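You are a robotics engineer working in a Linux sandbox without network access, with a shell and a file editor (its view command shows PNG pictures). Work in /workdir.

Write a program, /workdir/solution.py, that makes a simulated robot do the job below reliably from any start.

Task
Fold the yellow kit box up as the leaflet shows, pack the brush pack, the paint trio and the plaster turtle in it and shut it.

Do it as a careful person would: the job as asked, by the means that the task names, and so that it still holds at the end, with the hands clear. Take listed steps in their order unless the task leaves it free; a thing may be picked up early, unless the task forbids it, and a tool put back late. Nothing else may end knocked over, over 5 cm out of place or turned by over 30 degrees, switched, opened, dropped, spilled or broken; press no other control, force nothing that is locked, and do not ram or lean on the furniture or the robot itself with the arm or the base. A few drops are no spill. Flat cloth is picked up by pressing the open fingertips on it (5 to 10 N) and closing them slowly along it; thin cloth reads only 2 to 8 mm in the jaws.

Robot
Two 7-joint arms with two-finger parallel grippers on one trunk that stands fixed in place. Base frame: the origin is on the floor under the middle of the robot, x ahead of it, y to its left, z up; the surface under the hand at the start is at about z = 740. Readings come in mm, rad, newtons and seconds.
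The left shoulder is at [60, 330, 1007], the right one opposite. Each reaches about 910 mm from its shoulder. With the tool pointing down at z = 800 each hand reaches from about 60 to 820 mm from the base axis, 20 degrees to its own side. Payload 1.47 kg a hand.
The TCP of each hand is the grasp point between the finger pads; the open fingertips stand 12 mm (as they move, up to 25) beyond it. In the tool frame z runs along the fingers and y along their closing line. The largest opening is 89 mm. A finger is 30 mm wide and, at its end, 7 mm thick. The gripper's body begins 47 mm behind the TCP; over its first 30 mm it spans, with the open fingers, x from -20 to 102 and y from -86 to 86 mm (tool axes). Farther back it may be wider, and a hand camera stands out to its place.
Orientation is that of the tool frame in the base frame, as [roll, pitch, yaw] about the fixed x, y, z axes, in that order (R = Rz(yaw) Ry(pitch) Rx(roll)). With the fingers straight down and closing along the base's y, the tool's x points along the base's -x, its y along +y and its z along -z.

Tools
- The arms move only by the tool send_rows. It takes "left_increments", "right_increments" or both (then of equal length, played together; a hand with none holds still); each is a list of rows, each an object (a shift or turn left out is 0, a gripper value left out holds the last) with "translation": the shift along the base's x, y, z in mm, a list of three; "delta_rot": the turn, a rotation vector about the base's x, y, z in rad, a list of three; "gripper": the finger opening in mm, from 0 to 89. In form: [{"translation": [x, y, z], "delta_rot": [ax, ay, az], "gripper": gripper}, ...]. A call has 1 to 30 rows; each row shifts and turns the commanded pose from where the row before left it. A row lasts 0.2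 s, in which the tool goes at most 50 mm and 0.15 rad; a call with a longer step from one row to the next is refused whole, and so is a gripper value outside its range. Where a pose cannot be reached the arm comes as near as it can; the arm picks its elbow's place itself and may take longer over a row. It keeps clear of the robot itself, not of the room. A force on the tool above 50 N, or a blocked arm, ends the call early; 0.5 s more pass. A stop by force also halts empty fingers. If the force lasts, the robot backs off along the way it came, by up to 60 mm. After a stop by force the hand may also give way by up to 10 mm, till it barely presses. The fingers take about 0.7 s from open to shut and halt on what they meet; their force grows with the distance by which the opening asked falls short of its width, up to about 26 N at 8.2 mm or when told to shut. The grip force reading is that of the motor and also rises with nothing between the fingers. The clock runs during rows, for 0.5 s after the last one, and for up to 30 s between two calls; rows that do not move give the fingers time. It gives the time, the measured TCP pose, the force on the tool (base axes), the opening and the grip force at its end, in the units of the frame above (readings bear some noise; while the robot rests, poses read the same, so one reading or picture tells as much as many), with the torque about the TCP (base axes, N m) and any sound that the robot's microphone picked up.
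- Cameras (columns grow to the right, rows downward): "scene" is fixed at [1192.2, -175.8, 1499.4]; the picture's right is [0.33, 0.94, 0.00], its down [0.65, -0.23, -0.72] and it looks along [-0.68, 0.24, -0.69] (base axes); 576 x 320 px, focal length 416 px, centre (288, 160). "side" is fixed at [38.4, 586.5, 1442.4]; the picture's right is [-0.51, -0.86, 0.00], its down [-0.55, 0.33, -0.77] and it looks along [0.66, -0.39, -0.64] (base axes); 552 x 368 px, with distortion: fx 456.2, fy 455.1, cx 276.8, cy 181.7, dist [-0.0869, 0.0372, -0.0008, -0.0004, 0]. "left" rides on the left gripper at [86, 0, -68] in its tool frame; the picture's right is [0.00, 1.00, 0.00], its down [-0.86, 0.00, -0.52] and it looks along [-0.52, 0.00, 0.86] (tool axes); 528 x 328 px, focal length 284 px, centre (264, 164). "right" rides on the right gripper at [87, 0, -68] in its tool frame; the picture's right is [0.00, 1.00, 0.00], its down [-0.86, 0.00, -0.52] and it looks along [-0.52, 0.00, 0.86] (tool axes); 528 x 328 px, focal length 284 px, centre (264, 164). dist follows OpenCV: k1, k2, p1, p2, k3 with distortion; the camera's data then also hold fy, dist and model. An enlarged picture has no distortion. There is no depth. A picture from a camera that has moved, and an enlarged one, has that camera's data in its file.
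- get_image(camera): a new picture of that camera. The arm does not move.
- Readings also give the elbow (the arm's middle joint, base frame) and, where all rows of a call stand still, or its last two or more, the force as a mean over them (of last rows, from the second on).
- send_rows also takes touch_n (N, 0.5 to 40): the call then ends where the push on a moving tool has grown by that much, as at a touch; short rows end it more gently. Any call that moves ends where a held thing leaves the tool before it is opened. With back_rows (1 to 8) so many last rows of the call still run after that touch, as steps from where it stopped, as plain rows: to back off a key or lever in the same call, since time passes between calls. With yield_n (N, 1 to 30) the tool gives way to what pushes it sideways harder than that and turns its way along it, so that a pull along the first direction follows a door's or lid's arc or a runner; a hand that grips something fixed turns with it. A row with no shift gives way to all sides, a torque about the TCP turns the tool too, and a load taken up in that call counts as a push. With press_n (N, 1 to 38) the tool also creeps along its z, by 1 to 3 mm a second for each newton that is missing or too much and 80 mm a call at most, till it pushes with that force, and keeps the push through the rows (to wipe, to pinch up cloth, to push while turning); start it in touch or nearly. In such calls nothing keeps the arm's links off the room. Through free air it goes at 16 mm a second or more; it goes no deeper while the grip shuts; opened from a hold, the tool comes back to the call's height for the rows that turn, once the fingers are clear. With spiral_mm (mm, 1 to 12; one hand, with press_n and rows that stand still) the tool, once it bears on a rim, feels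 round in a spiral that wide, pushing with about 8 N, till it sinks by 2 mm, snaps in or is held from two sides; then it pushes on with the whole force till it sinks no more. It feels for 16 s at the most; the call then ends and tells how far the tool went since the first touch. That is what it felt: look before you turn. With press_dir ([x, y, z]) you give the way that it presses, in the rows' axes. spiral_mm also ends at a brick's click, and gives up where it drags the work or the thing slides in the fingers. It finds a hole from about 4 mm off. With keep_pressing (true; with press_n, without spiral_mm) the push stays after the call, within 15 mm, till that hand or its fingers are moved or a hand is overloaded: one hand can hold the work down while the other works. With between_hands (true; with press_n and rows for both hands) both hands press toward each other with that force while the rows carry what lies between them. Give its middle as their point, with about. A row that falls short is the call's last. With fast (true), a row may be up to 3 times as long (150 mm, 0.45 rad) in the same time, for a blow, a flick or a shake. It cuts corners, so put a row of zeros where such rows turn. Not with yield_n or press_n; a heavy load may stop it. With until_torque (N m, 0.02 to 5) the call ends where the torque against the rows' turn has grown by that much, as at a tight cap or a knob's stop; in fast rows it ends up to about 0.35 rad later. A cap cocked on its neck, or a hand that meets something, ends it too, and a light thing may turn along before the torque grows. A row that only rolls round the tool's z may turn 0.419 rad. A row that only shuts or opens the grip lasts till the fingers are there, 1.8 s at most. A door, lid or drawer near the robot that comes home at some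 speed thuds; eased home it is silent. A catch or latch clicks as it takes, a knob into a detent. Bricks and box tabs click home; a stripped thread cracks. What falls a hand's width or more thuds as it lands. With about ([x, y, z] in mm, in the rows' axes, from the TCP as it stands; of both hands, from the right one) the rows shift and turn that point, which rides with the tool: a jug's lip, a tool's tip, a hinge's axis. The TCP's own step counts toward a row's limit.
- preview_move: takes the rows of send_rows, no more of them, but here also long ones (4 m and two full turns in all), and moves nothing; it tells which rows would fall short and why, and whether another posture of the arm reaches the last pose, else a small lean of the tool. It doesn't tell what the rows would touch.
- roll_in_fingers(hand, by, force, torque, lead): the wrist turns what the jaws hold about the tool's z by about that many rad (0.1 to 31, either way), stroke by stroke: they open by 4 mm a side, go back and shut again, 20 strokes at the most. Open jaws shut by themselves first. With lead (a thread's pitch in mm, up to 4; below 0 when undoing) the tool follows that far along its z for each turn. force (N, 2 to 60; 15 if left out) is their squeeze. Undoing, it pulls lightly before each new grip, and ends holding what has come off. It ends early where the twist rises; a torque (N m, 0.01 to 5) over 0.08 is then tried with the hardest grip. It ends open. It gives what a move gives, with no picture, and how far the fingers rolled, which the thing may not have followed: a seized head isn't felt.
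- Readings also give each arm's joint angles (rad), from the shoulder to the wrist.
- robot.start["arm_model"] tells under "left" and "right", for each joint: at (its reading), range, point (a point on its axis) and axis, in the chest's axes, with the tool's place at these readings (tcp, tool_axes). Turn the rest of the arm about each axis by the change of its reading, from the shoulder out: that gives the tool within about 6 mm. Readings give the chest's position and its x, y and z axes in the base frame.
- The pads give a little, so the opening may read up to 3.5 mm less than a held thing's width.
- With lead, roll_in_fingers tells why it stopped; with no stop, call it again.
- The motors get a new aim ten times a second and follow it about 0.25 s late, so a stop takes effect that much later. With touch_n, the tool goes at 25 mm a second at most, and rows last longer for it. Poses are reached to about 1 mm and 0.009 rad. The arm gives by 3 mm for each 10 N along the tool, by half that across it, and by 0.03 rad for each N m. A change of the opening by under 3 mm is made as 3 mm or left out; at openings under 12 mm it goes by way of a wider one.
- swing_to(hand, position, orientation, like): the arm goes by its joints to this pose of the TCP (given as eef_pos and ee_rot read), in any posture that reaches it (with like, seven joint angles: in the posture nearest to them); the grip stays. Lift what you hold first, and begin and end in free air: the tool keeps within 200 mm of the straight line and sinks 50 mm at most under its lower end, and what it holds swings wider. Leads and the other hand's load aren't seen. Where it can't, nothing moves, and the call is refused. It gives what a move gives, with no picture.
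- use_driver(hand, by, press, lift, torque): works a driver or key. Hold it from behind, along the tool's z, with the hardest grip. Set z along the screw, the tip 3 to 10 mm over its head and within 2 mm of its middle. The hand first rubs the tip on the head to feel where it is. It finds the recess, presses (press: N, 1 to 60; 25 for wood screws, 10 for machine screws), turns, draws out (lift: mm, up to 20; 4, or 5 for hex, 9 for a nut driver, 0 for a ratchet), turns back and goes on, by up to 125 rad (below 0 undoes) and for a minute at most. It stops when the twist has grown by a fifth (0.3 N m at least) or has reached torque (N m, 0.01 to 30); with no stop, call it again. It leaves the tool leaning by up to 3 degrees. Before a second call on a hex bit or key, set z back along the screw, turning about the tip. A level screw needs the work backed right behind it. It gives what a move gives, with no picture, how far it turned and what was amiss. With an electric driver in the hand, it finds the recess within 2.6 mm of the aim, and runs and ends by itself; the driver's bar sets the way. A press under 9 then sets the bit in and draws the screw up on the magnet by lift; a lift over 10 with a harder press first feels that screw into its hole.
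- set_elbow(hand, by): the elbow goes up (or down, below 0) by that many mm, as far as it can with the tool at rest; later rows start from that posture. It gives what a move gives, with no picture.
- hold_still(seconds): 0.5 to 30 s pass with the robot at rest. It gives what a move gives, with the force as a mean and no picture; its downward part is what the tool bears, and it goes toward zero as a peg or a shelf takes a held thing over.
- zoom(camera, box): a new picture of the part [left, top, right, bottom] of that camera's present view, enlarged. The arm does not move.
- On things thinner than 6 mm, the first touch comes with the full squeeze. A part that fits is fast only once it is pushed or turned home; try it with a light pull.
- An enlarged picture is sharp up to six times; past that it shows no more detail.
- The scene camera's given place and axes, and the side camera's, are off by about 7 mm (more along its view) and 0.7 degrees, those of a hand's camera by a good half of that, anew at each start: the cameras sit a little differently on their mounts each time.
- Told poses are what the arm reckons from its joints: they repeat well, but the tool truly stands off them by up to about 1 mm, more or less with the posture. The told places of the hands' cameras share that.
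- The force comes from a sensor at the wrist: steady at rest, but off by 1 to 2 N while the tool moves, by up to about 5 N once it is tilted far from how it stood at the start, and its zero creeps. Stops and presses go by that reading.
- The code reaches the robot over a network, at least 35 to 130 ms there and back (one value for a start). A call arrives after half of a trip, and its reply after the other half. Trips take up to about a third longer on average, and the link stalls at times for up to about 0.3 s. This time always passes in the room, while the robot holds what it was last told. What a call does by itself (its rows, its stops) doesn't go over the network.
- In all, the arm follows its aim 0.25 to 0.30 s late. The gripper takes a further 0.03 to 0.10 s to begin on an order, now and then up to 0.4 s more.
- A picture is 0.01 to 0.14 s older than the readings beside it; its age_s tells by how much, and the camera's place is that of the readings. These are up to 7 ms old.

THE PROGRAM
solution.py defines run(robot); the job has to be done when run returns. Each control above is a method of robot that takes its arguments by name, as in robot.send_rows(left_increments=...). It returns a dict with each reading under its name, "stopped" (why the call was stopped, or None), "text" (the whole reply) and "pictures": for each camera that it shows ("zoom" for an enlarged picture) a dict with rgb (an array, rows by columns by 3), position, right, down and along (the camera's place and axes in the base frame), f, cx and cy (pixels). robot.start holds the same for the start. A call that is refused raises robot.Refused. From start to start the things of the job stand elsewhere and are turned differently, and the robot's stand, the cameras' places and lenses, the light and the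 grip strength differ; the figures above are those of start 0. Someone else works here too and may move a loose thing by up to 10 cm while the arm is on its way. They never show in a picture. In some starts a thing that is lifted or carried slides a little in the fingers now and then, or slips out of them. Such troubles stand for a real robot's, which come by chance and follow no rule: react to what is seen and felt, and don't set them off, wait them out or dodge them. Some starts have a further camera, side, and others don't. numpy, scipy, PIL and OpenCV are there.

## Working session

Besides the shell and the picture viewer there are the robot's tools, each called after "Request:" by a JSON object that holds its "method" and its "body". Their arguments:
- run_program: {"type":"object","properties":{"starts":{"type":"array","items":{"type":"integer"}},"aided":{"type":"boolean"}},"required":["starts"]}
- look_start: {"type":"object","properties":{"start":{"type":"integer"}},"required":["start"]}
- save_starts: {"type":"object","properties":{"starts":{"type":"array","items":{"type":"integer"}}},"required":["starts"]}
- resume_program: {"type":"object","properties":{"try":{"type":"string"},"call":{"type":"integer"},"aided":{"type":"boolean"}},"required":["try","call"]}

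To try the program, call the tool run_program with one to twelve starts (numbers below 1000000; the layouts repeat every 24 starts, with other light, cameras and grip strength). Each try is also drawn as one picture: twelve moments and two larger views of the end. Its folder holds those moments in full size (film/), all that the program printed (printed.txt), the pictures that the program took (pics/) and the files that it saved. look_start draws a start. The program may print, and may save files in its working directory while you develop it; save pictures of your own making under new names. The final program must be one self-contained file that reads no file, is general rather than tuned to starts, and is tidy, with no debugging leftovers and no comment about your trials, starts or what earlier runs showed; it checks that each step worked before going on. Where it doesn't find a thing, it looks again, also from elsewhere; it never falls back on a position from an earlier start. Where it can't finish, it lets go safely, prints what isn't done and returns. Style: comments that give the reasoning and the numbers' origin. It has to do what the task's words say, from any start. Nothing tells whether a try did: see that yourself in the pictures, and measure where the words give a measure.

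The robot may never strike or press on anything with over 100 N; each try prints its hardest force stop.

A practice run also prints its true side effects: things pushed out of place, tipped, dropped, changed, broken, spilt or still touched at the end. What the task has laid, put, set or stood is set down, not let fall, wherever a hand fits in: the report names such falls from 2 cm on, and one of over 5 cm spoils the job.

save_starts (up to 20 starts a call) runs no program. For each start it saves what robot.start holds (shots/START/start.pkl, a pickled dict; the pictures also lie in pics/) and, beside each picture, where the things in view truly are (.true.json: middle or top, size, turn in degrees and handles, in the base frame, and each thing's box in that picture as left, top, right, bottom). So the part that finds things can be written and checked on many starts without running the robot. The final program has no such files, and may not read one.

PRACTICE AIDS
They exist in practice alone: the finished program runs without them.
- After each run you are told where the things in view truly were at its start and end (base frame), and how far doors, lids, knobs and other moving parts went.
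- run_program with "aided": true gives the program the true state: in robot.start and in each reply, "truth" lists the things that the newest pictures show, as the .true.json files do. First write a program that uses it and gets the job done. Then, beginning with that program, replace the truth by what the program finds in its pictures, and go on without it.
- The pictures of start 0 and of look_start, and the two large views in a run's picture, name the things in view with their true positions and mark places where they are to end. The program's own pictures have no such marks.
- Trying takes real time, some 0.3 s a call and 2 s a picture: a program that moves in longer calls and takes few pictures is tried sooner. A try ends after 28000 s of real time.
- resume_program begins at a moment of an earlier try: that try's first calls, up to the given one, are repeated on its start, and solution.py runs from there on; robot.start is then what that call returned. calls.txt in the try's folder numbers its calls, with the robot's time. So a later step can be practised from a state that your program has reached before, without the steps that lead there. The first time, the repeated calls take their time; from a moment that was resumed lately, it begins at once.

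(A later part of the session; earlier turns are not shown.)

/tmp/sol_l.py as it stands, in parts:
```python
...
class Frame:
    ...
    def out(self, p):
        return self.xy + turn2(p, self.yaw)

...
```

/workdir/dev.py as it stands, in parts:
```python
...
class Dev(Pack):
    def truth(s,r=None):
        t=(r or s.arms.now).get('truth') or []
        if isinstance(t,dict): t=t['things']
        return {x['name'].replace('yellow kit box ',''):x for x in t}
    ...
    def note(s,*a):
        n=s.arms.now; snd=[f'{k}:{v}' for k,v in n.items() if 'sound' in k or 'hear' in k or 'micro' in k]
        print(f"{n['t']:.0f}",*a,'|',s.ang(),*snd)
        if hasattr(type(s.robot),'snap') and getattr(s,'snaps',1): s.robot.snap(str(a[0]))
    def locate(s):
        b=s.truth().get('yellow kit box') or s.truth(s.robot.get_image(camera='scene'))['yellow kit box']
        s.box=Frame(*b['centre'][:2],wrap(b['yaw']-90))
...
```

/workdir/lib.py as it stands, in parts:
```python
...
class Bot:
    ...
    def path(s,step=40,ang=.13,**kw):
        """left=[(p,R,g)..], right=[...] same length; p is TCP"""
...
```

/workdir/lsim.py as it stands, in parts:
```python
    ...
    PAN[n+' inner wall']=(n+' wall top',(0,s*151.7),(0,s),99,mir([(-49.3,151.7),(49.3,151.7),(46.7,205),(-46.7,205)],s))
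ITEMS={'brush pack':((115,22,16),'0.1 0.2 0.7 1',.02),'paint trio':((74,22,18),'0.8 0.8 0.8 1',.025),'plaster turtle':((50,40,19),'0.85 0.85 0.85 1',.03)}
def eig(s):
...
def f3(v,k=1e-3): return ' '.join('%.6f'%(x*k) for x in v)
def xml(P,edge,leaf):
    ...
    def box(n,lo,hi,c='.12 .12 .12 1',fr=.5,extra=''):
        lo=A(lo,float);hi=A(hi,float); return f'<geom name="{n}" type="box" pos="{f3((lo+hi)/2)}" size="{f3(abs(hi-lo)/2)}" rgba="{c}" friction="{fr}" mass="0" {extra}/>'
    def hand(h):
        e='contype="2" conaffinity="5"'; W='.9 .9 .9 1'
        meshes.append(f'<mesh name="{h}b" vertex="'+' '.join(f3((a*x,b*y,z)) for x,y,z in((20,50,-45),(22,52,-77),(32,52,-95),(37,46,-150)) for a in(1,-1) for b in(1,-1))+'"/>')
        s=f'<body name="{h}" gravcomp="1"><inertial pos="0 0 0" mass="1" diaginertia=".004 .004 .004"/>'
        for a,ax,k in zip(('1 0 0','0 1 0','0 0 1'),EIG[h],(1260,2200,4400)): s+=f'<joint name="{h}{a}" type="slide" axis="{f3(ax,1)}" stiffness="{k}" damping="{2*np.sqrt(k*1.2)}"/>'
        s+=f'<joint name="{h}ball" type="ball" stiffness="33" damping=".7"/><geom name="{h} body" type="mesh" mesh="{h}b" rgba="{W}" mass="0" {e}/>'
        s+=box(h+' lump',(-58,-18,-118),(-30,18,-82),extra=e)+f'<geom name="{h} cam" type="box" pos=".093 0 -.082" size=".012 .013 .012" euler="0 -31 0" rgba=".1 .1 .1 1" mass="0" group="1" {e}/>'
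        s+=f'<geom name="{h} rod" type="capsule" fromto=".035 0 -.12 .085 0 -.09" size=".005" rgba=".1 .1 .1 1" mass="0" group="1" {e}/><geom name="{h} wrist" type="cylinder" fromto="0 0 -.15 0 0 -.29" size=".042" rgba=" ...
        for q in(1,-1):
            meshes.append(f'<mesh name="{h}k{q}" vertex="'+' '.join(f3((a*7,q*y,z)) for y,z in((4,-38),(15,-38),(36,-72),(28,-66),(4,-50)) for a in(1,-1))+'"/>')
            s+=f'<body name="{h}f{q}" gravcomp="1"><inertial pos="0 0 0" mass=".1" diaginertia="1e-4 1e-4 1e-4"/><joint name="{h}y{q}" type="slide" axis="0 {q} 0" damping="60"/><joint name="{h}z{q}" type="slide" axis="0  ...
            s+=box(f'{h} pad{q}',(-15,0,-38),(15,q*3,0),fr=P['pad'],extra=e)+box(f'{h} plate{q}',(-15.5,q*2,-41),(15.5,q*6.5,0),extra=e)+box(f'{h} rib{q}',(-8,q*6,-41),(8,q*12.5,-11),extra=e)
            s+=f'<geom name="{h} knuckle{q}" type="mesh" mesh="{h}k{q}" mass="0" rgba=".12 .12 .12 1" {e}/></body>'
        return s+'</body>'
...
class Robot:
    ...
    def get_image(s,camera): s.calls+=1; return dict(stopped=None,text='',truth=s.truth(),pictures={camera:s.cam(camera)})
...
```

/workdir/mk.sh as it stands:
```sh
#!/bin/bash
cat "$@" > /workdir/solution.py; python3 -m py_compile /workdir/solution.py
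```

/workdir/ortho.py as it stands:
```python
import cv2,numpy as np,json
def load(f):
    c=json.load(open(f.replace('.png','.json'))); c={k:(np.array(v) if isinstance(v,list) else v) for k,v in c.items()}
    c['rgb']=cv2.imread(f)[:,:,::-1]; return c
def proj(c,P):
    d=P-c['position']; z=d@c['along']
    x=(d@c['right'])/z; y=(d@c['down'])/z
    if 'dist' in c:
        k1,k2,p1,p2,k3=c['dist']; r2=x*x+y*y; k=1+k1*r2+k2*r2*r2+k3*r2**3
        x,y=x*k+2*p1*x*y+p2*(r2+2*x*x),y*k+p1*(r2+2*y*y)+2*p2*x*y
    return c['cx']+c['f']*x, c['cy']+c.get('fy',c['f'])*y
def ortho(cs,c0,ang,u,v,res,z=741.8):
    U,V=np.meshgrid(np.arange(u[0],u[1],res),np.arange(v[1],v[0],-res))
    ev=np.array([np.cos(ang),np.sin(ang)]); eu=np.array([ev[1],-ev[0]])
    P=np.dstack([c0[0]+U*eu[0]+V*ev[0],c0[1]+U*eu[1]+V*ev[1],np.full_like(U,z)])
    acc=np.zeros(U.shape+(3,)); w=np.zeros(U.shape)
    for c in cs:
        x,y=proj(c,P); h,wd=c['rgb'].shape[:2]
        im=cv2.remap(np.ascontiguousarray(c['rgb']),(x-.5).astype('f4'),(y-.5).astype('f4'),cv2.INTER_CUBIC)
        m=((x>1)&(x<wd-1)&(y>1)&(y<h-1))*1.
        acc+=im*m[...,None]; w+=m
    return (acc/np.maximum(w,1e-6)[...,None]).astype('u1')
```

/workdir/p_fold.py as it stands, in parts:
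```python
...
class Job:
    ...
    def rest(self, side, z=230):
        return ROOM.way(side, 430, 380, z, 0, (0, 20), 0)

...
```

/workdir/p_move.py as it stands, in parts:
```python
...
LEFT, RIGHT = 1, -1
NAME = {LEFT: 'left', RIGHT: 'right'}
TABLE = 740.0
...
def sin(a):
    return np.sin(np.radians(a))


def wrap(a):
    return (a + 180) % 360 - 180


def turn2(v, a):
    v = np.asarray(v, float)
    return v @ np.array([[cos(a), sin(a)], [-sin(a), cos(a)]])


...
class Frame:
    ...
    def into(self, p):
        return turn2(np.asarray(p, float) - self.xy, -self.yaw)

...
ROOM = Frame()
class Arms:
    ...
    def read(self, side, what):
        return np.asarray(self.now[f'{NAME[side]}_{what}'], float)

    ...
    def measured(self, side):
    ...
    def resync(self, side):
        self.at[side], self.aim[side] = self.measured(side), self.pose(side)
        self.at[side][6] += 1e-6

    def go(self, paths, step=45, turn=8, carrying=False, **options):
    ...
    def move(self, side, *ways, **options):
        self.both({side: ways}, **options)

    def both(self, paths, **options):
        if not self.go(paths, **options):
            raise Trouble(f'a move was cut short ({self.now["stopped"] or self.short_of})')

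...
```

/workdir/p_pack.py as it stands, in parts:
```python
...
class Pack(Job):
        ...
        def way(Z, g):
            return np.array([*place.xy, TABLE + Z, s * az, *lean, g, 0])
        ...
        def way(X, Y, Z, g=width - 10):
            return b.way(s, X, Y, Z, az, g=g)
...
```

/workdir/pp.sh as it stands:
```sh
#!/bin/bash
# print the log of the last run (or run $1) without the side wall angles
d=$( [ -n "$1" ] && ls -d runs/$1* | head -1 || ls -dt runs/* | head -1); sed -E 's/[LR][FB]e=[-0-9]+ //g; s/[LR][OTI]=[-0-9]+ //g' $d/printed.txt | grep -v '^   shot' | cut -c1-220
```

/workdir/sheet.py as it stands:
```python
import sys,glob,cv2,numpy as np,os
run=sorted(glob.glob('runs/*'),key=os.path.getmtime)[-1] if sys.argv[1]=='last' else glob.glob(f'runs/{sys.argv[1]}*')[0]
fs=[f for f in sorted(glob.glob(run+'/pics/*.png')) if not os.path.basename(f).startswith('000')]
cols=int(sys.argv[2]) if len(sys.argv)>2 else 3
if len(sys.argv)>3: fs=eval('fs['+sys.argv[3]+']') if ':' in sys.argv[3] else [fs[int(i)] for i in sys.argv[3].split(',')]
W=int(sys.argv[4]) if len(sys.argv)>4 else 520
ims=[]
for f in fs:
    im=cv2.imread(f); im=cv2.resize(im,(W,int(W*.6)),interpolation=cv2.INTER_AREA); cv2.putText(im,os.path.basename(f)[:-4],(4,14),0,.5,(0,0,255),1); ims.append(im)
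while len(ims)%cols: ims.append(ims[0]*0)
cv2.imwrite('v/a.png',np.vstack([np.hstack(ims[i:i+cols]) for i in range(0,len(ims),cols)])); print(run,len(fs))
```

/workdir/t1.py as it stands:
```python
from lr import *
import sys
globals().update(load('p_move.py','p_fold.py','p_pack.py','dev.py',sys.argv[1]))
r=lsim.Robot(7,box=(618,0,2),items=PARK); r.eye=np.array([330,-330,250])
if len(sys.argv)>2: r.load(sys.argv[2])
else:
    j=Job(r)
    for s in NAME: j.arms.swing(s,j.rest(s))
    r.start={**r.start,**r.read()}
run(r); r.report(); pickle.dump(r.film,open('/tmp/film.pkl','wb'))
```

Request:
{"method": "resume_program", "body": {"try": "046_start17", "call": 181, "aided": true}}

```text
start 17: the program ran to its end; ended at 486 s after 74 calls; force stops 0; side effects: none; picture: runs/052_start17/film.png
truly, at the start (base frame, mm): yellow kit box middle [646.0, -32.0, 741.0], turned 113.0 degrees; brush pack middle [734.0, -356.0, 748.0], turned -97.0 degrees; yellow kit box inside top [643.0, -33.0, 742.0], turned 113.0 degrees; paint trio middle [621.0, -321.0, 749.0], turned 135.0 degrees; plaster turtle middle [585.0, 272.0, 749.0], turned 16.0 degrees; yellow kit box right inner wall middle [577.0, 133.0, 741.0], turned to 0.0 degrees (shut 90.0, open 0.0); yellow kit box left lid wing middle [539.0, -189.0, 741.0], turned to 0.0 degrees (shut 90.0, open 0.0); yellow kit box tuck flap middle [430.0, -123.0, 741.0], turned to -0.0 degrees (shut 90.0, open 0.0); yellow kit box right back ear middle [531.0, 40.0, 741.0], turned to 0.0 degrees (shut 90.0, open 0.0); yellow kit box right lid wing middle [459.0, 1.0, 741.0], turned to 0.0 degrees (shut 90.0, open 0.0); yellow kit box right wall top middle [588.0, 106.0, 741.0], turned to 0.0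 degrees (shut 90.0, open 0.0); yellow kit box lid middle [500.0, -94.0, 741.0], turned to -0.0 degrees (shut 90.0, open 0.0); yellow kit box right outer wall middle [600.0, 78.0, 741.0], turned to -0.0 degrees (shut 90.0, open 0.0); yellow kit box left back ear middle [618.0, -164.0, 741.0], turned to 0.0 degrees (shut 90.0, open 0.0); yellow kit box back wall middle [573.0, -63.0, 741.0], turned to -0.0 degrees (shut 90.0, open 0.0); yellow kit box right front ear middle [675.0, 101.0, 741.0], turned to -0.0 degrees (shut 90.0, open 0.0)
truly, at the end (base frame, mm): yellow kit box middle [486.0, 5.0, 741.0], turned 92.0 degrees; brush pack middle [465.0, 3.0, 750.0], turned -87.0 degrees; yellow kit box inside top [482.0, 5.0, 742.0], turned 92.0 degrees; paint trio middle [504.0, -35.0, 751.0], turned 125.0 degrees; plaster turtle middle [501.0, 37.0, 759.0], turned 2.0 degrees; yellow kit box right wall top middle [483.0, 94.0, 797.0], turned to 88.3 degrees (shut 90.0, open 0.0); yellow kit box right outer wall middle [483.0, 96.0, 769.0], turned to 89.6 degrees (shut 90.0, open 0.0); yellow kit box right lid wing middle [484.0, 87.0, 774.0], turned to 91.2 degrees (shut 90.0, open 0.0); yellow kit box right inner wall middle [483.0, 91.0, 770.0], turned to 91.9 degrees (shut 90.0, open 0.0); yellow kit box front wall middle [538.0, 6.0, 769.0], turned to 89.1 degrees (shut 90.0, open 0.0); yellow kit box lid middle [486.0, 5.0, 795.0], turned to 91.0 degrees (shut 90.0, open 0.0); yellow kit box back wall middle [434.0, 4.0, 769.0], turned to 91.4 degrees (shut 90.0, open 0.0); yellow kit box left wall top middle [488.0, -84.0, 797.0], turned to 95.5 degrees (shut 90.0, open 0.0); yellow kit box left lid wing middle [488.0, -78.0, 774.0], turned to 88.7 degrees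 (shut 90.0, open 0.0); yellow kit box left inner wall middle [488.0, -81.0, 769.0], turned to 84.3 degrees (shut 90.0, open 0.0); yellow kit box left outer wall middle [488.0, -86.0, 769.0], turned to 89.6 degrees (shut 90.0, open 0.0)
truly, parts that move: yellow kit box right inner wall turns from 90 (shut) to 0 (open) degrees: 0 at the start, 0 to 92.1 on the way, 91.9 at the end; yellow kit box left lid wing turns from 90 (shut) to 0 (open) degrees: 0 at the start, -1.1 to 155.5 on the way, 88.7 at the end; yellow kit box tuck flap turns from 90 (shut) to 0 (open) degrees: -0 at the start, -0 to 133.7 on the way, 88.6 at the end; yellow kit box right back ear turns from 90 (shut) to 0 (open) degrees: 0 at the start, 0 to 89.9 on the way, 89.5 at the end; yellow kit box right lid wing turns from 90 (shut) to 0 (open) degrees: 0 at the start, -0.3 to 159.8 on the way, 91.2 at the end; yellow kit box right wall top turns from 90 (shut) to 0 (open) degrees: 0 at the start, 0 to 88.4 on the way, 88.3 at the end; yellow kit box lid turns from 90 (shut) to 0 (open) degrees: -0 at the start, -2.7 to 91 on the way, 91 at the end; yellow kit box right outer wall turns from 90 (shut) to 0 (open) degrees: -0 at the start, -0 to 90.4 on the way, 89.6 at the end
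90 B=90 LO=90 LT=96 LI=84 RO=90 RT=88 RI=92 LW=89 RW=91 box=484,6,0,0,0
     brush pack [-21.  -1.] 10.0 -89.0 0
     paint trio [ 17. -39.] 11.0 124.0 0
     plaster turtle [15. 32.] 19.0 1.0 19
449 tuck bent [0.4 0.1 1.3] | RBe=90 F=90 B=90 LT=96 RO=90 RT=88 RI=92 LW=89 RW=91 Tk=105 box=484,6,0,0,0
450 vee 0 [ 1.  -1.1  2.7] | RBe=90 F=90 B=91 LT=96 RO=90 RT=88 RI=92 Lid=2 LW=89 RW=91 Tk=119 box=484,6,0,0,0
452 vee 11 [-0.2  0.7  0.5] | RBe=90 F=90 B=91 LT=96 RO=90 RT=88 RI=92 Lid=9 LW=89 RW=91 Tk=118 box=484,6,0,0,0
453 vee 22 [-0.5 -0.1  0.6] | RBe=90 F=90 B=91 LT=96 RO=90 RT=88 RI=92 Lid=19 LW=89 RW=91 Tk=118 box=485,6,0,0,0
454 vee 33 [ 0.2 -0.2  1.1] | RBe=90 F=90 B=91 LT=96 RO=90 RT=88 RI=92 Lid=30 LW=89 RW=91 Tk=118 box=485,6,0,0,0
459 vee 40 [0.6 0.3 2. ] | LFe=90 F=90 B=91 LO=90 LT=96 LI=84 RT=88 Lid=37 LW=89 RW=91 Tk=118 box=485,6,0,0,0
460 vee 46 [ 0.8 -0.3  1.5] | LFe=90 F=90 B=91 LO=90 LT=96 LI=84 RT=88 Lid=43 LW=89 RW=91 Tk=118 box=485,6,0,0,0
461 vee 52 [0.6 0.4 1.5] | LFe=90 F=90 B=91 LO=90 LT=96 LI=84 RT=88 Lid=49 LW=89 RW=91 Tk=117 box=485,6,0,0,0
462 vee 59 [1.7 0.8 1.3] | LFe=90 F=90 B=91 LO=90 LT=96 LI=84 RT=88 Lid=56 LW=89 RW=91 Tk=116 box=484,5,0,0,0
463 vee 65 [0.7 0.2 0.7] | LFe=90 F=90 B=91 LO=90 LT=96 LI=84 RT=88 Lid=62 LW=89 RW=91 Tk=115 box=483,6,0,0,0
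464 vee 71 [1.  0.3 0.9] | LFe=90 F=90 B=91 LO=90 LT=96 LI=84 RT=88 Lid=68 LW=89 RW=91 Tk=114 box=482,6,0,0,0
467 opened [ 0.9 -0.8  1.1] | LFe=90 F=90 B=91 LO=90 LT=96 LI=84 RT=88 Lid=73 LW=89 RW=91 Tk=102 box=484,6,0,1,0
468 top 80 [0.8 0.5 1.7] | LFe=90 F=90 B=91 LO=90 LT=96 LI=84 RT=88 Lid=77 LW=89 RW=91 Tk=100 box=485,5,0,1,0
469 top 85 [1.  0.2 1.9] | LFe=90 F=90 B=91 LO=90 LT=96 LI=84 RT=88 Lid=83 LW=89 RW=91 Tk=96 box=485,5,0,1,0
470 top 89 [0.2 0.1 2.2] | LFe=90 F=89 B=91 LO=90 LT=96 LI=84 RT=88 Lid=87 LW=89 RW=91 Tk=93 box=485,5,0,1,0
470 top 92 [0.4 0.2 1.4] | LFe=90 F=89 B=91 LO=90 LT=96 LI=84 RT=88 Lid=91 LW=89 RW=91 Tk=89 box=485,5,0,1,0
471 top 95 [-0.4  0.2  6.1] | LFe=90 F=89 B=91 LO=90 LT=96 LI=84 RT=88 Lid=91 LW=89 RW=91 Tk=88 box=485,5,0,1,0
472 top 98 [-3.4 -0.8 11.7] | LFe=90 F=89 B=91 LO=90 LT=96 LI=84 RT=88 Lid=91 LW=89 RW=91 Tk=89 box=485,5,0,1,0
478 shut  | LFe=90 F=89 LT=96 LI=84 RO=90 RT=88 RI=92 Lid=91 LW=89 RW=91 Tk=89 box=486,5,0,2,0
486 shut | RBe=90 F=89 B=91 LT=96 RO=90 RT=88 RI=92 Lid=91 LW=89 RW=91 Tk=89 box=486,5,0,2,0
     brush pack [-20.  -3.] 10.0 -87.0 0
     paint trio [ 19. -41.] 11.0 125.0 0
     plaster turtle [16. 31.] 19.0 2.0 19
```

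```bash
cd /workdir; ./pp.sh | head -48; python3 sheet.py last 2 -4: 528; tail -3 runs/052_start17/calls.txt
```

```text
334 gripped 21.6 25.0 [ 0.1 -0.3 -0.2] | box=495,7,0,5,0
336 lifted 21.6 24.7 [ 0.5 -0.1 -0.3] | box=495,7,0,5,0
340 over 21.6 25.2 [ 0.1 -0.9  0.3] | F=89 B=89 box=493,7,1,4,2
342 down 3.9819337764548663 None [ 0.  -0.8  2.6] | F=89 B=89 box=490,7,0,4,0
344 let go | F=89 B=89 box=487,7,0,4,0
     brush pack [ 1.9 -1.2] 10.0 -90.0 0
     paint trio [  96.9 -337.7] 9.0 130.0 0
     plaster turtle [112.8 256.1] 9.0 11.0 0
345 in front [ 0.4 -0.3  0. ] | F=89 B=89 box=487,7,0,4,0
347 pushed [ 0.1 -0.2  0. ] | F=89 B=89 box=479,6,0,3,0
     brush pack [-35.    1.1] 10.0 -90.0 0
     paint trio [  96.9 -337.7] 9.0 130.0 0
     plaster turtle [112.8 256.1] 9.0 11.0 0
356 gripped 21.6 23.3 [ 0.2 -0.8  0.6] | F=89 box=479,6,0,3,0
357 lifted 21.6 24.3 [-0.2 -0.2 -0.3] | F=89 box=479,6,0,3,0
360 over 21.6 23.8 [ 0.9 -1.   3.9] | F=89 B=89 box=479,6,0,3,0
361 down 20.181996544364665 stopped in row 2 (right hand): the force on the tool changed by as much as was asked; the commanded pose now lies on the row's line, as far along as the tool got [ 0.5 -0.5  1.6] | F=89 B=89 b
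363 let go | F=89 B=89 box=478,6,0,3,0
     brush pack [-20.1  -1. ] 10.0 -89.0 0
     paint trio [  9.8 -41.6] 20.0 133.0 21
     plaster turtle [119.8 260.1] 9.0 13.0 0
371 gripped 47.6 25.0 [-0.1 -0.1 -0.3] | F=89 B=89 Tk=4 box=478,6,0,3,0
372 lifted 47.6 25.2 [ 0.5 -0.3 -0.5] | F=89 B=89 Tk=4 box=478,6,0,3,0
376 over 47.6 25.1 [ 0.3 -0.3  1.5] | F=89 B=89 box=479,6,0,3,0
377 down 18.916929490956136 stopped in row 2 (left hand): the force on the tool changed by as much as was asked; the commanded pose now lies on the row's line, as far along as the tool got [0.2 0.  1.1] | F=89 B=89 box=4
378 let go | F=89 B=89 box=479,6,0,3,0
     brush pack [-19.1  -1. ] 10.0 -89.0 0
     paint trio [ 15.9 -40.9] 19.0 129.0 19
     plaster turtle [14.7 32.3] 19.0 1.0 20
389 wing held [ 0.1  0.3 -0.1] 2.0 | F=89 B=89 Tk=4 box=478,6,0,3,0
396 tuck bent [1.  0.2 2.2] | B=90 Tk=134 box=477,5,0,3,0
401 tuck free [ 0.3 -0.3 -0.4] | F=89 B=90 Tk=76 box=477,6,0,3,0
411 wall held [-1.6 -1.5  7.5] 6.8 | F=89 B=90 Tk=76 box=484,6,0,0,0
417 wing [0.4 1.6 0.2] | Lid=-3 RW=160 Tk=79 box=485,6,2,0,1
423    let go | F=90 B=90 RW=91 box=485,6,0,0,0
432 wall held [-3.4  1.2  8.8] 6.8 | F=90 B=90 RW=91 Tk=76 box=483,6,0,0,0
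438 wing [ 0.8 -1.8  0.7] | Lid=-2 LW=155 RW=91 Tk=78 box=484,6,1,0,1
444    let go | F=90 B=90 LW=89 RW=91 box=484,6,0,0,0
     brush pack [-21.  -1.] 10.0 -89.0 0
     paint trio [ 17. -39.] 11.0 124.0 0
     plaster turtle [15. 32.] 19.0 1.0 19
449 tuck bent [0.4 0.1 1.3] | F=90 B=90 LW=89 RW=91 Tk=105 box=484,6,0,0,0
450 vee 0 [ 1.  -1.1  2.7] | F=90 B=91 Lid=2 LW=89 RW=91 Tk=119 box=484,6,0,0,0
452 vee 11 [-0.2  0.7  0.5] | F=90 B=91 Lid=9 LW=89 RW=91 Tk=118 box=484,6,0,0,0
453 vee 22 [-0.5 -0.1  0.6] | F=90 B=91 Lid=19 LW=89 RW=91 Tk=118 box=485,6,0,0,0
454 vee 33 [ 0.2 -0.2  1.1] | F=90 B=91 Lid=30 LW=89 RW=91 Tk=118 box=485,6,0,0,0
459 vee 40 [0.6 0.3 2. ] | F=90 B=91 Lid=37 LW=89 RW=91 Tk=118 box=485,6,0,0,0
460 vee 46 [ 0.8 -0.3  1.5] | F=90 B=91 Lid=43 LW=89 RW=91 Tk=118 box=485,6,0,0,0
runs/052_start17 1
253 477.6 s send_rows
254 480.6 s send_rows
255 486.2 s hold_still
```

View /workdir/v/a.png

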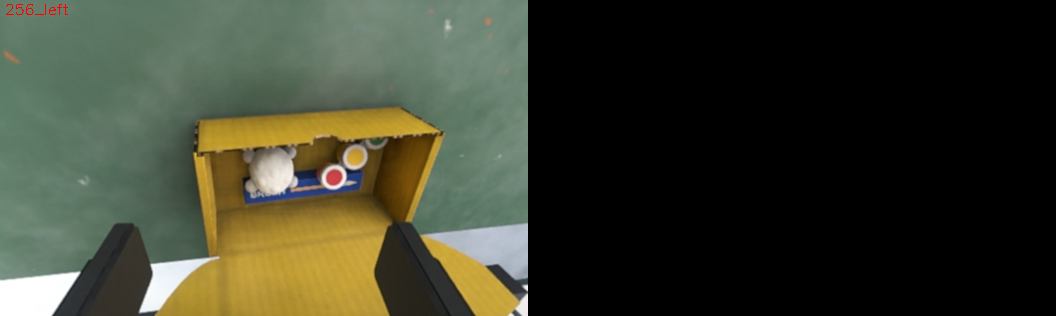

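```bash
cd /workdir; ls runs/052_start17/film; sed -n '182,200p' runs/052_start17/calls.txt; cat > e21.py <<'EOF'
def main(j,a):
    j.locate(); r=j.robot
    a.at[LEFT][3]=0; a.at[RIGHT][3]=-90
    for s in NAME: a.resync(s)
    print(a.at)
    # left camera looks toward -y at the right hand
    a.move(LEFT,ROOM.way(LEFT,500,330,200,90,(0,30),89),ROOM.way(LEFT,480,250,60,90,(0,58),89))
    r.get_image(camera='left')
    print(a.read(RIGHT,'eef_pos'),a.read(RIGHT,'ee_rot'))
    a.move(RIGHT,j.box.way(RIGHT,15,0,80,90,g=30))
    r.get_image(camera='left'); print(a.read(RIGHT,'eef_pos'))
    a.move(RIGHT,j.box.way(RIGHT,40,0,80,90,g=30),j.box.way(RIGHT,70,0,80,0,g=30))
    r.get_image(camera='left'); print(a.read(RIGHT,'eef_pos'))
    a.move(RIGHT,j.box.way(RIGHT,120,0,80,0,g=30),j.box.way(RIGHT,120,0,80,-90,g=30))
    r.get_image(camera='left'); print(a.read(RIGHT,'eef_pos'))
EOF
./mk.sh p_move.py p_fold.py p_pack.py dev.py e21.py
```

```text
00_325s.png
01_344s.png
02_344s.png
03_363s.png
04_382s.png
05_405s.png
06_405s.png
07_431s.png
08_454s.png
09_481s.png
10_481s.png
11_486s.png
182 331.8 s send_rows
183 332.9 s send_rows
184 334.5 s send_rows
185 335.6 s send_rows
186 340.4 s send_rows
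187 341.8 s send_rows
188 343.6 s send_rows
189 345.2 s send_rows
190 347.0 s send_rows
191 348.7 s send_rows
192 350.7 s send_rows
193 353.0 s send_rows
194 354.0 s send_rows
195 355.6 s send_rows
196 356.6 s send_rows
197 360.4 s send_rows
198 361.4 s send_rows
199 362.8 s send_rows
200 364.6 s send_rows
```

```bash
cd /workdir; cat > e21.py <<'EOF'
def main(j,a):
    j.locate(); r=j.robot
    for s in NAME: a.at[s][3]=0; a.resync(s)
    a.both({LEFT:[ROOM.way(LEFT,500,330,230,90,(0,30),89),ROOM.way(LEFT,520,200,210,90,(0,58),89)],RIGHT:[j.box.way(RIGHT,30,200,100,90,g=30)]})
    a.move(RIGHT,j.box.way(RIGHT,25,0,80,90,g=30))
    r.get_image(camera='left'); print(a.read(RIGHT,'eef_pos'),a.read(RIGHT,'ee_rot'))
    a.move(RIGHT,j.box.way(RIGHT,40,0,80,90,g=30),j.box.way(RIGHT,50,0,80,0,g=30))
    r.get_image(camera='left'); print(a.read(RIGHT,'eef_pos'),a.read(RIGHT,'ee_rot'))
    a.move(RIGHT,j.box.way(RIGHT,70,0,80,0,g=30),j.box.way(RIGHT,70,0,80,-90,g=0))
    r.get_image(camera='left'); print(a.read(RIGHT,'eef_pos'),a.read(RIGHT,'ee_rot'))
EOF
./mk.sh p_move.py p_fold.py p_pack.py dev.py e21.py
```

```text
(no output)
```

Request:
{"method": "resume_program", "body": {"try": "046_start17", "call": 181, "aided": true}}

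```text
start 17: the program ran to its end; ended at 340 s after 7 calls; force stops 0; side effects: none; picture: runs/053_start17/film.png
truly, at the start (base frame, mm): yellow kit box middle [646.0, -32.0, 741.0], turned 113.0 degrees; brush pack middle [734.0, -356.0, 748.0], turned -97.0 degrees; yellow kit box inside top [643.0, -33.0, 742.0], turned 113.0 degrees; paint trio middle [621.0, -321.0, 749.0], turned 135.0 degrees; plaster turtle middle [585.0, 272.0, 749.0], turned 16.0 degrees; yellow kit box right inner wall middle [577.0, 133.0, 741.0], turned to 0.0 degrees (shut 90.0, open 0.0); yellow kit box left lid wing middle [539.0, -189.0, 741.0], turned to 0.0 degrees (shut 90.0, open 0.0); yellow kit box tuck flap middle [430.0, -123.0, 741.0], turned to -0.0 degrees (shut 90.0, open 0.0); yellow kit box right back ear middle [531.0, 40.0, 741.0], turned to 0.0 degrees (shut 90.0, open 0.0); yellow kit box right lid wing middle [459.0, 1.0, 741.0], turned to 0.0 degrees (shut 90.0, open 0.0); yellow kit box right wall top middle [588.0, 106.0, 741.0], turned to 0.0 degrees (shut 90.0, open 0.0); yellow kit box lid middle [500.0, -94.0, 741.0], turned to -0.0 degrees (shut 90.0, open 0.0); yellow kit box right outer wall middle [600.0, 78.0, 741.0], turned to -0.0 degrees (shut 90.0, open 0.0); yellow kit box left back ear middle [618.0, -164.0, 741.0], turned to 0.0 degrees (shut 90.0, open 0.0); yellow kit box back wall middle [573.0, -63.0, 741.0], turned to -0.0 degrees (shut 90.0, open 0.0); yellow kit box right front ear middle [675.0, 101.0, 741.0], turned to -0.0 degrees (shut 90.0, open 0.0)
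truly, at the end (base frame, mm): yellow kit box middle [495.0, 7.0, 741.0], turned 95.0 degrees; brush pack middle [734.0, -356.0, 748.0], turned -97.0 degrees; yellow kit box inside top [491.0, 7.0, 742.0], turned 95.0 degrees; paint trio middle [621.0, -321.0, 749.0], turned 135.0 degrees; plaster turtle middle [585.0, 272.0, 749.0], turned 16.0 degrees; yellow kit box front wall middle [547.0, 12.0, 769.0], turned to 89.3 degrees (shut 90.0, open 0.0); yellow kit box right wall top middle [488.0, 96.0, 797.0], turned to 87.9 degrees (shut 90.0, open 0.0); yellow kit box left wall top middle [502.0, -81.0, 797.0], turned to 95.6 degrees (shut 90.0, open 0.0); yellow kit box lid middle [442.0, 3.0, 848.0], turned to 0.3 degrees (shut 90.0, open 0.0); yellow kit box left front ear middle [532.0, -78.0, 768.0], turned to 89.5 degrees (shut 90.0, open 0.0); yellow kit box right inner wall middle [488.0, 93.0, 770.0], turned to 91.4 degrees (shut 90.0, open 0.0); yellow kit box left inner wall middle [502.0, -78.0, 769.0], turned to 84.3 degrees (shut 90.0, open 0.0); yellow kit box right outer wall middle [488.0, 98.0, 769.0], turned to 89.5 degrees (shut 90.0, open 0.0); yellow kit box left outer wall middle [503.0, -83.0, 769.0], turned to 89.6 degrees (shut 90.0, open 0.0); yellow kit box back wall middle [443.0, 3.0, 769.0], turned to 89.3 degrees (shut 90.0, open 0.0); yellow kit box tuck flap middle [443.0, 3.0, 924.0], turned to 3.7 degrees (shut 90.0, open 0.0)
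truly, parts that move: yellow kit box right inner wall turns from 90 (shut) to 0 (open) degrees: 0 at the start, 0 to 91.4 on the way, 91.4 at the end; yellow kit box left lid wing turns from 90 (shut) to 0 (open) degrees: 0 at the start, -1.1 to 0 on the way, -1.1 at the end; yellow kit box tuck flap turns from 90 (shut) to 0 (open) degrees: -0 at the start, -0 to 3.7 on the way, 3.7 at the end; yellow kit box right back ear turns from 90 (shut) to 0 (open) degrees: 0 at the start, 0 to 89.5 on the way, 89.5 at the end; yellow kit box right lid wing turns from 90 (shut) to 0 (open) degrees: 0 at the start, 0 to 0.6 on the way, 0.6 at the end; yellow kit box right wall top turns from 90 (shut) to 0 (open) degrees: 0 at the start, 0 to 87.9 on the way, 87.9 at the end; yellow kit box lid turns from 90 (shut) to 0 (open) degrees: -0 at the start, -0 to 0.3 on the way, 0.3 at the end; yellow kit box right outer wall turns from 90 (shut) to 0 (open) degrees: -0 at the start, -0 to 89.5 on the way, 89.5 at the end
[519.2   9.7 844.4] [-3.1  0.  -1.5]
[544.6  11.8 844.3] [3.1 0.  0.1]
[564.3  13.6 843.7] [3.1 0.  1.7]
```

```bash
cd /workdir; cat > /tmp/o.py <<'EOF'
import sys; sys.path.insert(0,'/workdir')
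from ortho import *
import glob
fs=sorted(glob.glob('runs/053_start17/pics/*left.png')); out=[]
for f,p in zip(fs,[(519.2,9.7,844.4),(544.6,11.8,844.3),(564.3,13.6,843.7)]):
    c=load(f); U,V=np.meshgrid(np.arange(120,-120,-.5),np.arange(260,-40,-.5))
    P=np.dstack([p[0]+U*.996,p[1]+U*.087,p[2]+V]); x,y=proj(c,P)
    im=cv2.remap(np.ascontiguousarray(c['rgb'][:,:,::-1]),x.astype('f4'),y.astype('f4'),cv2.INTER_CUBIC)
    for u in range(-100,101,20): cv2.line(im,(240-2*u,0),(240-2*u,8),(0,0,255)); cv2.putText(im,str(u),(230-2*u,20),0,.35,(0,0,255)); im[::6,240-2*u]=(0,0,255)
    for v in range(-20,260,20): cv2.putText(im,str(v),(2,520-2*v),0,.35,(0,0,255)); im[520-2*v,::6]=(0,0,255)
    out.append(im)
cv2.imwrite('v/a.png',np.hstack(out))
EOF
python3 /tmp/o.py
```

```text
(no output)
```

View /workdir/v/a.png

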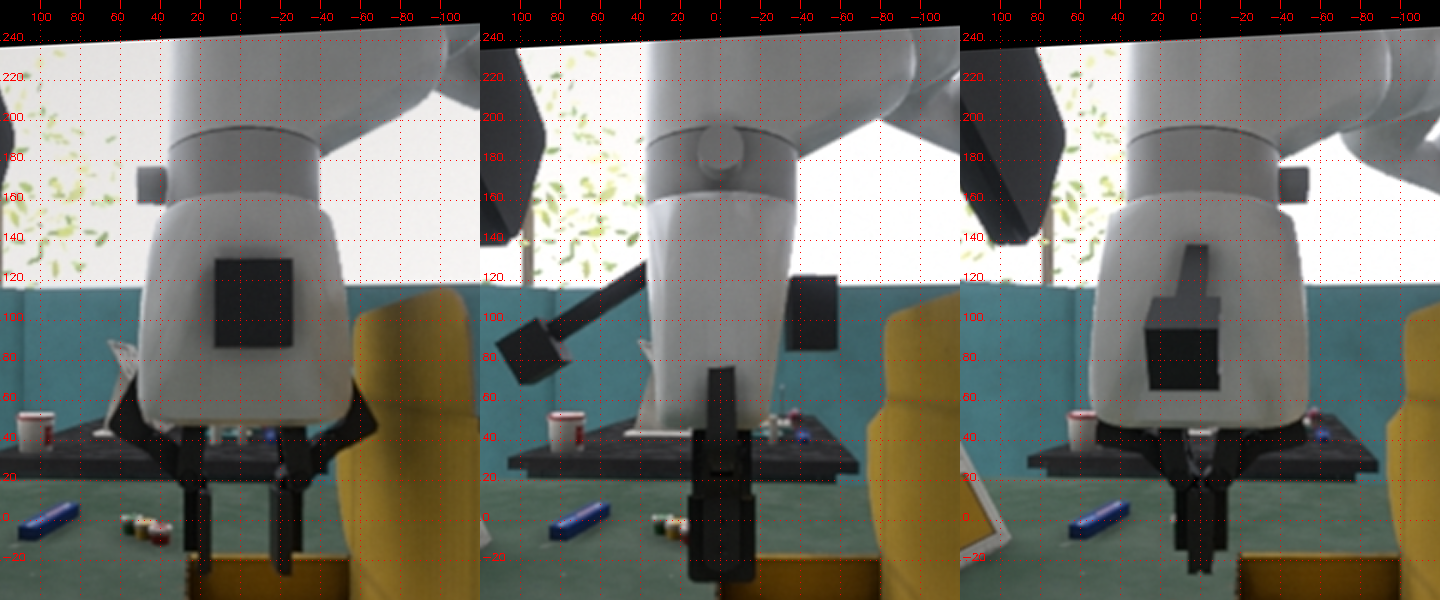

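```bash
cd /workdir
python3 - <<'EOF'
s=open('lsim.py').read()
s=s.replace("((4,-38),(15,-38),(36,-72),(28,-66),(4,-50))","((4,-38),(15,-38),(16,-48),(4,-50))")
s=s.replace("""            s+=f'<body name="{h}f{q}" gravcomp""","""            meshes.append(f'<mesh name="{h}l{q}" vertex="'+' '.join(f3((a*7,q*y,z)) for y,z in((8,-50),(16,-48),(52,-69),(50,-76),(38,-76)) for a in(1,-1))+'"/>')
            s+=f'<body name="{h}f{q}" gravcomp""")
s=s.replace("""mesh="{h}k{q}" mass="0" rgba=".12 .12 .12 1" {e}/></body>'""","""mesh="{h}k{q}" mass="0" rgba=".12 .12 .12 1" {e}/><geom name="{h} link{q}" type="mesh" mesh="{h}l{q}" mass="0" rgba=".12 .12 .12 1" {e}/></body>'""")
s=s.replace("'plaster turtle':((50,40,19)","'plaster turtle':((57,48,19)")
open('lsim.py','w').write(s)
EOF
cat > p_pack.py <<'EOF'


WIDTH = {'brush pack': 22, 'paint trio': 22, 'plaster turtle': 48}
LOW = {'brush pack': 6, 'paint trio': 6, 'plaster turtle': 2}


class Pack(Job):
    def pick(self, s, name, place, az, tilt=0):
        a, width = self.arms, WIDTH[name]
        lean = turn2([tilt, 0], az)
        low = LOW[name] + 8 * sin(abs(tilt))

        def way(Z, g):
            return np.array([*place.xy, TABLE + Z, az, *lean, g, 0])
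        a.move(s, way(90, width + 20), way(35, width + 20))
        a.move(s, way(low, width + 20), step=16)
        a.move(s, *[way(low, g) for g in (width + 8, width - 10, width - 10, width - 10)])
        self.note('gripped', a.read(s, 'grip_width'), a.read(s, 'grip_force'), a.read(s, 'wrist_force'))
        a.move(s, way(low + 30, width - 10), step=15, carrying=True)
        self.note('lifted', a.read(s, 'grip_width'), a.read(s, 'grip_force'), a.read(s, 'wrist_force'))

    def put_in(self, s, name, X, Y, az, lean):
        a, b, width = self.arms, self.box, WIDTH[name]

        def way(X, Y, Z, g=width - 10):
            return b.way(s, X, Y, Z, az, lean, g)
        a.move(s, way(25, 200, 45), way(25, 170, 82), way(max(X, 5), 100, 82), way(X, Y, 82), way(X, Y, 30), carrying=True, step=30)
        self.note('over', a.read(s, 'grip_width'), a.read(s, 'grip_force'), a.read(s, 'wrist_force'))
        a.go({s: [way(X, Y, LOW[name])]}, step=5, touch_n=3)
        Z = a.measured(s)[2] - TABLE
        self.note('down', Z, (a.now['stopped'] or '')[:20], a.read(s, 'wrist_force'))
        a.move(s, *[way(X, Y, Z, width + 5)] * 3, way(X, Y, 32, width + 5), step=12)
        self.note('let go')
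        a.move(s, way(X, Y, 75, width + 5), way(30, 100, 90, width + 5), way(30, 200, 90, width + 5))
EOF
cat > e20.py <<'EOF'
def item(j,n):
    t=j.truth().get(n) or j.truth(j.robot.get_image(camera='right' if n!='plaster turtle' else 'left'))[n]
    f=Frame(*t['centre'][:2],t['yaw'])
    if n=='plaster turtle': f.xy=f.out([-6,0])
    return f
def where(j):
    j.locate()
    for n in WIDTH:
        t=j.truth().get(n)
        if t and abs(t['centre'][1])<150: print('    ',n,j.box.into(t['centre'][:2]),t['centre'][2]-740,wrap(t['yaw']-j.box.yaw),t['tilt'])
def main(j,a):
    loc=hasattr(type(j.robot),'snap')
    j.locate()
    if loc: j.robot.eye=np.array([330,-300,100]); j.robot.at=[0,0,100]; j.robot.f=550
    for s in NAME: a.at[s][3]=0; a.resync(s)
    P={n:item(j,n) for n in WIDTH}
    AZ=lambda s,f: s*((s*f.yaw+70)%180-70)
    n='brush pack'; j.pick(RIGHT,n,P[n],AZ(RIGHT,P[n])); j.put_in(RIGHT,n,25,-15,90,(-6,0)); where(j)
    n='paint trio'; j.pick(RIGHT,n,P[n],AZ(RIGHT,P[n]),8); j.put_in(RIGHT,n,-9,56,6,(10,-4)); where(j); a.move(RIGHT,j.rest(RIGHT))
    n='plaster turtle'; a.move(LEFT,ROOM.way(LEFT,560,300,150,-80,g=60)); j.pick(LEFT,n,P[n],-164 if not loc else 0,5); a.move(LEFT,ROOM.way(LEFT,560,300,45,-80,g=38),carrying=True); j.put_in(LEFT,n,-14,15,0,(12,0)); where(j)
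    a.move(LEFT,j.box.way(LEFT,-10,60,230,0,(0,10),89)); j.robot.get_image(camera='left')
    a.move(LEFT,j.box.way(LEFT,20,20,150,0,(-10,5),89)); j.robot.get_image(camera='left')
EOF
time python3 t1.py e20.py /tmp/s_up.pkl | sed -E 's/[LR][FB]e=[-0-9]+ //g; s/[LR][OTI]=[-0-9]+ //g' | cut -c1-250 | head -60; ./mk.sh p_move.py p_fold.py p_pack.py dev.py e20.py
```

```text
13 gripped 21.842477180807617 26.0 [ 0.  -0.  -0.3] | F=90 B=90 box=505,-0,-0,0,0.1
14 lifted 21.842456455948746 26.0 [-0.3  0.  -0.3] | F=90 B=90 box=505,-0,-0,0,0.1
19 over 21.84245841353604 26.0 [ 0.1  0.1 -0.2] | F=90 B=90 box=505,-0,-0,0,0.1
21 down 8.732871879880122 stopped (right hand) [ 0.2 -0.1  0.3] | F=90 B=90 box=505,0,-0,0,0.1
22 let go | F=90 B=90 box=505,0,0,0,0.1
     brush pack [26.1 16.4] 9.899999999999977 -90.0 0.1
29 gripped 21.86822621186926 26.0 [ 0.3 -0.1 -0.4] | F=90 B=90 box=505,0,-0,0,0.1
30 lifted 21.868225857718624 26.0 [ 0.1 -0.2  0. ] | F=90 B=90 box=505,0,-0,0,0.1
34 over 21.868224145510247 26.0 [-0.   0.  -0.1] | F=90 B=90 box=505,0,-0,0,0.1
36 down 10.416223424165764 stopped (right hand) [ 0.2 -0.4  0.2] | F=90 B=90 box=505,0,-0,0,0.0
37 let go | F=90 B=90 box=505,-1,0,-0,0.1
     brush pack [26.1 16.5] 9.899999999999977 -90.0 0.1
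     paint trio [ -8.8 -55.1] 10.799999999999955 -5.700000000000017 0.1
49 gripped 47.88666630611652 26.0 [ 0.1  0.1 -0.5] | F=90 B=90 box=505,-1,0,-0,0.1
50 lifted 47.88644578790727 26.0 [ 0.2  0.1 -0.2] | F=90 B=90 box=505,-1,0,-0,0.1
57 over 47.88592770405204 26.0 [-0.1 -0.2 -0.4] | F=90 B=90 box=505,-1,0,-0,0.1
58 down 22.587122441660085 stopped (left hand): [-0.2 -0.1 -0.1] | F=90 B=90 box=505,-1,0,-0,0.1
59 let go | F=90 B=90 box=505,-1,0,-0,0.1
     brush pack [26.2 16.6] 9.899999999999977 -90.0 0.1
     paint trio [ -8.8 -55. ] 10.799999999999955 -5.700000000000017 0.1
     plaster turtle [-9.2 15.1] 19.799999999999955 0.0 18.3
t=64 calls=31 pics=2 maxF=5 minarm=(np.float64(302.182130578296), 'fing', 'lump', 5) hits= {}
real	0m8.917s
user	0m8.871s
sys	0m0.141s
```

Request:
{"method": "resume_program", "body": {"try": "046_start17", "call": 181, "aided": true}}

```text
start 17: the program ran to its end; ended at 389 s after 31 calls; force stops 0; side effects: none; picture: runs/054_start17/film.png
truly, at the start (base frame, mm): yellow kit box middle [646.0, -32.0, 741.0], turned 113.0 degrees; brush pack middle [734.0, -356.0, 748.0], turned -97.0 degrees; yellow kit box inside top [643.0, -33.0, 742.0], turned 113.0 degrees; paint trio middle [621.0, -321.0, 749.0], turned 135.0 degrees; plaster turtle middle [585.0, 272.0, 749.0], turned 16.0 degrees; yellow kit box right inner wall middle [577.0, 133.0, 741.0], turned to 0.0 degrees (shut 90.0, open 0.0); yellow kit box left lid wing middle [539.0, -189.0, 741.0], turned to 0.0 degrees (shut 90.0, open 0.0); yellow kit box tuck flap middle [430.0, -123.0, 741.0], turned to -0.0 degrees (shut 90.0, open 0.0); yellow kit box right back ear middle [531.0, 40.0, 741.0], turned to 0.0 degrees (shut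 90.0, open 0.0); yellow kit box right lid wing middle [459.0, 1.0, 741.0], turned to 0.0 degrees (shut 90.0, open 0.0); yellow kit box right wall top middle [588.0, 106.0, 741.0], turned to 0.0 degrees (shut 90.0, open 0.0); yellow kit box lid middle [500.0, -94.0, 741.0], turned to -0.0 degrees (shut 90.0, open 0.0); yellow kit box right outer wall middle [600.0, 78.0, 741.0], turned to -0.0 degrees (shut 90.0, open 0.0); yellow kit box left back ear middle [618.0, -164.0, 741.0], turned to 0.0 degrees (shut 90.0, open 0.0); yellow kit box back wall middle [573.0, -63.0, 741.0], turned to -0.0 degrees (shut 90.0, open 0.0); yellow kit box right front ear middle [675.0, 101.0, 741.0], turned to -0.0 degrees (shut 90.0, open 0.0)
truly, at the end (base frame, mm): yellow kit box middle [498.0, 4.0, 741.0], turned 94.0 degrees; brush pack middle [522.0, 20.0, 750.0], turned -86.0 degrees; yellow kit box inside top [494.0, 3.0, 742.0], turned 94.0 degrees; paint trio middle [493.0, -51.0, 751.0], turned 178.0 degrees; plaster turtle middle [476.0, 18.0, 751.0], turned -176.0 degrees; yellow kit box lid middle [445.0, 0.0, 848.0], turned to 0.3 degrees (shut 90.0, open 0.0); yellow kit box right lid wing middle [438.0, 103.0, 849.0], turned to 0.6 degrees (shut 90.0, open 0.0); yellow kit box right wall top middle [492.0, 92.0, 797.0], turned to 87.9 degrees (shut 90.0, open 0.0); yellow kit box front wall middle [550.0, 7.0, 769.0], turned to 89.3 degrees (shut 90.0, open 0.0); yellow kit box right inner wall middle [492.0, 89.0, 770.0], turned to 91.4 degrees (shut 90.0, open 0.0); yellow kit box right outer wall middle [491.0, 94.0, 769.0], turned to 89.5 degrees (shut 90.0, open 0.0); yellow kit box back wall middle [446.0, 0.0, 769.0], turned to 89.3 degrees (shut 90.0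, open 0.0); yellow kit box left wall top middle [504.0, -85.0, 797.0], turned to 95.6 degrees (shut 90.0, open 0.0); yellow kit box left lid wing middle [452.0, -103.0, 849.0], turned to -1.1 degrees (shut 90.0, open 0.0); yellow kit box right back ear middle [462.0, 90.0, 768.0], turned to 89.5 degrees (shut 90.0, open 0.0); yellow kit box left inner wall middle [504.0, -82.0, 769.0], turned to 84.2 degrees (shut 90.0, open 0.0)
truly, parts that move: yellow kit box right inner wall turns from 90 (shut) to 0 (open) degrees: 0 at the start, 0 to 91.4 on the way, 91.4 at the end; yellow kit box left lid wing turns from 90 (shut) to 0 (open) degrees: 0 at the start, -1.1 to 0 on the way, -1.1 at the end; yellow kit box tuck flap turns from 90 (shut) to 0 (open) degrees: -0 at the start, -0 to 3.7 on the way, 3.7 at the end; yellow kit box right back ear turns from 90 (shut) to 0 (open) degrees: 0 at the start, 0 to 89.5 on the way, 89.5 at the end; yellow kit box right lid wing turns from 90 (shut) to 0 (open) degrees: 0 at the start, 0 to 0.6 on the way, 0.6 at the end; yellow kit box right wall top turns from 90 (shut) to 0 (open) degrees: 0 at the start, 0 to 87.9 on the way, 87.9 at the end; yellow kit box lid turns from 90 (shut) to 0 (open) degrees: -0 at the start, -0 to 0.3 on the way, 0.3 at the end; yellow kit box right outer wall turns from 90 (shut) to 0 (open) degrees: -0 at the start, -0 to 89.5 on the way, 89.5 at the end
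334 gripped 21.6 25.1 [ 0.2  0.  -0.1] | LFe=90 RBe=90 LO=90 LT=96 LI=84 RO=90 RT=88 RI=91 box=495,7,0,5,0
335 lifted 21.6 25.4 [ 0.2 -1.3 -0.6] | LFe=90 RBe=90 LO=90 LT=96 LI=84 RO=90 RT=88 RI=91 box=495,7,0,5,0
340 over 21.6 24.9 [ 0.2 -0.4  0.4] | LFe=90 RBe=90 F=89 B=89 LO=90 LT=96 LI=84 RO=90 RT=88 RI=91 box=495,7,0,5,0
342 down 9.919145285402465 stopped in row 5 (ri [ 0.2 -0.3  0.8] | LFe=90 RBe=90 F=89 B=89 LO=90 LT=96 LI=84 RO=90 RT=88 RI=91 box=495,8,0,5,0
343 let go | LFe=90 RBe=89 F=89 B=89 LO=90 LT=96 LI=84 RO=90 RT=88 RI=91 box=497,8,0,5,0
     brush pack [24.3 13.9] 10.0 -90.0 0
350 gripped 21.6 23.0 [ 0.2 -0.5  0.6] | LFe=90 RBe=89 F=89 B=89 LO=90 LT=96 LI=84 RO=90 RT=88 box=497,8,0,5,0
351 lifted 21.6 23.2 [ 0.3 -0.5 -0.2] | LFe=90 RBe=89 F=89 LO=90 LT=96 LI=84 RO=90 RT=88 box=497,8,0,5,0
355 over 21.6 28.2 [ 0.3 -0.5 -0.6] | LFe=90 F=89 B=89 LO=90 LT=96 LI=84 RO=90 RT=88 RI=91 box=497,8,0,5,0
357 down 6.733280459310095 stopped in row 5 (ri [0.2 0.1 1.1] | LFe=90 RBe=90 F=89 B=89 LO=90 LT=96 LI=84 RO=90 RI=91 box=497,7,0,5,0
359 let go | LFe=90 F=89 B=89 LO=90 LT=96 LI=84 RO=90 RT=88 RI=91 box=497,4,0,4,0
     brush pack [25.1 14.3] 10.0 -90.0 0
     paint trio [ -7.8 -53.6] 11.0 174.0 0
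371 gripped 47.6 22.9 [ 0.2 -0.1  0.2] | LFe=90 RBe=90 F=89 B=89 RO=90 RT=88 RI=91 Tk=4 box=497,4,0,4,0
372 lifted 47.6 23.7 [-0.2 -0.5 -0.4] | LFe=90 RBe=90 F=89 B=89 RO=90 RT=88 RI=91 Tk=4 box=497,4,0,4,0
380 over 47.6 23.5 [0.4 0.1 0.3] | RBe=90 F=89 B=89 LO=90 LT=96 LI=84 RO=90 RT=88 RI=91 box=497,4,0,4,0
382 down 5.440165633422907 stopped in row 6 (le [-0.1 -0.3  0.8] | LFe=90 RBe=90 F=89 B=89 LO=90 LT=96 LI=84 RO=90 RT=88 RI=91 box=498,4,0,4,0
384 let go | RBe=90 F=89 B=89 LO=90 LT=96 LI=84 RO=90 RT=88 RI=91 box=498,4,0,4,0
     brush pack [25.1 14.3] 10.0 -90.0 0
     paint trio [ -8.8 -54.5] 11.0 174.0 0
     plaster turtle [-21.   15.5] 11.0 -180.0 0
```

```bash
cd /workdir; python3 sheet.py last 2 -2: 640; tail -3 runs/054_start17/calls.txt
```

```text
runs/054_start17 2
210 387.5 s get_image
211 388.7 s send_rows
212 388.7 s get_image
```

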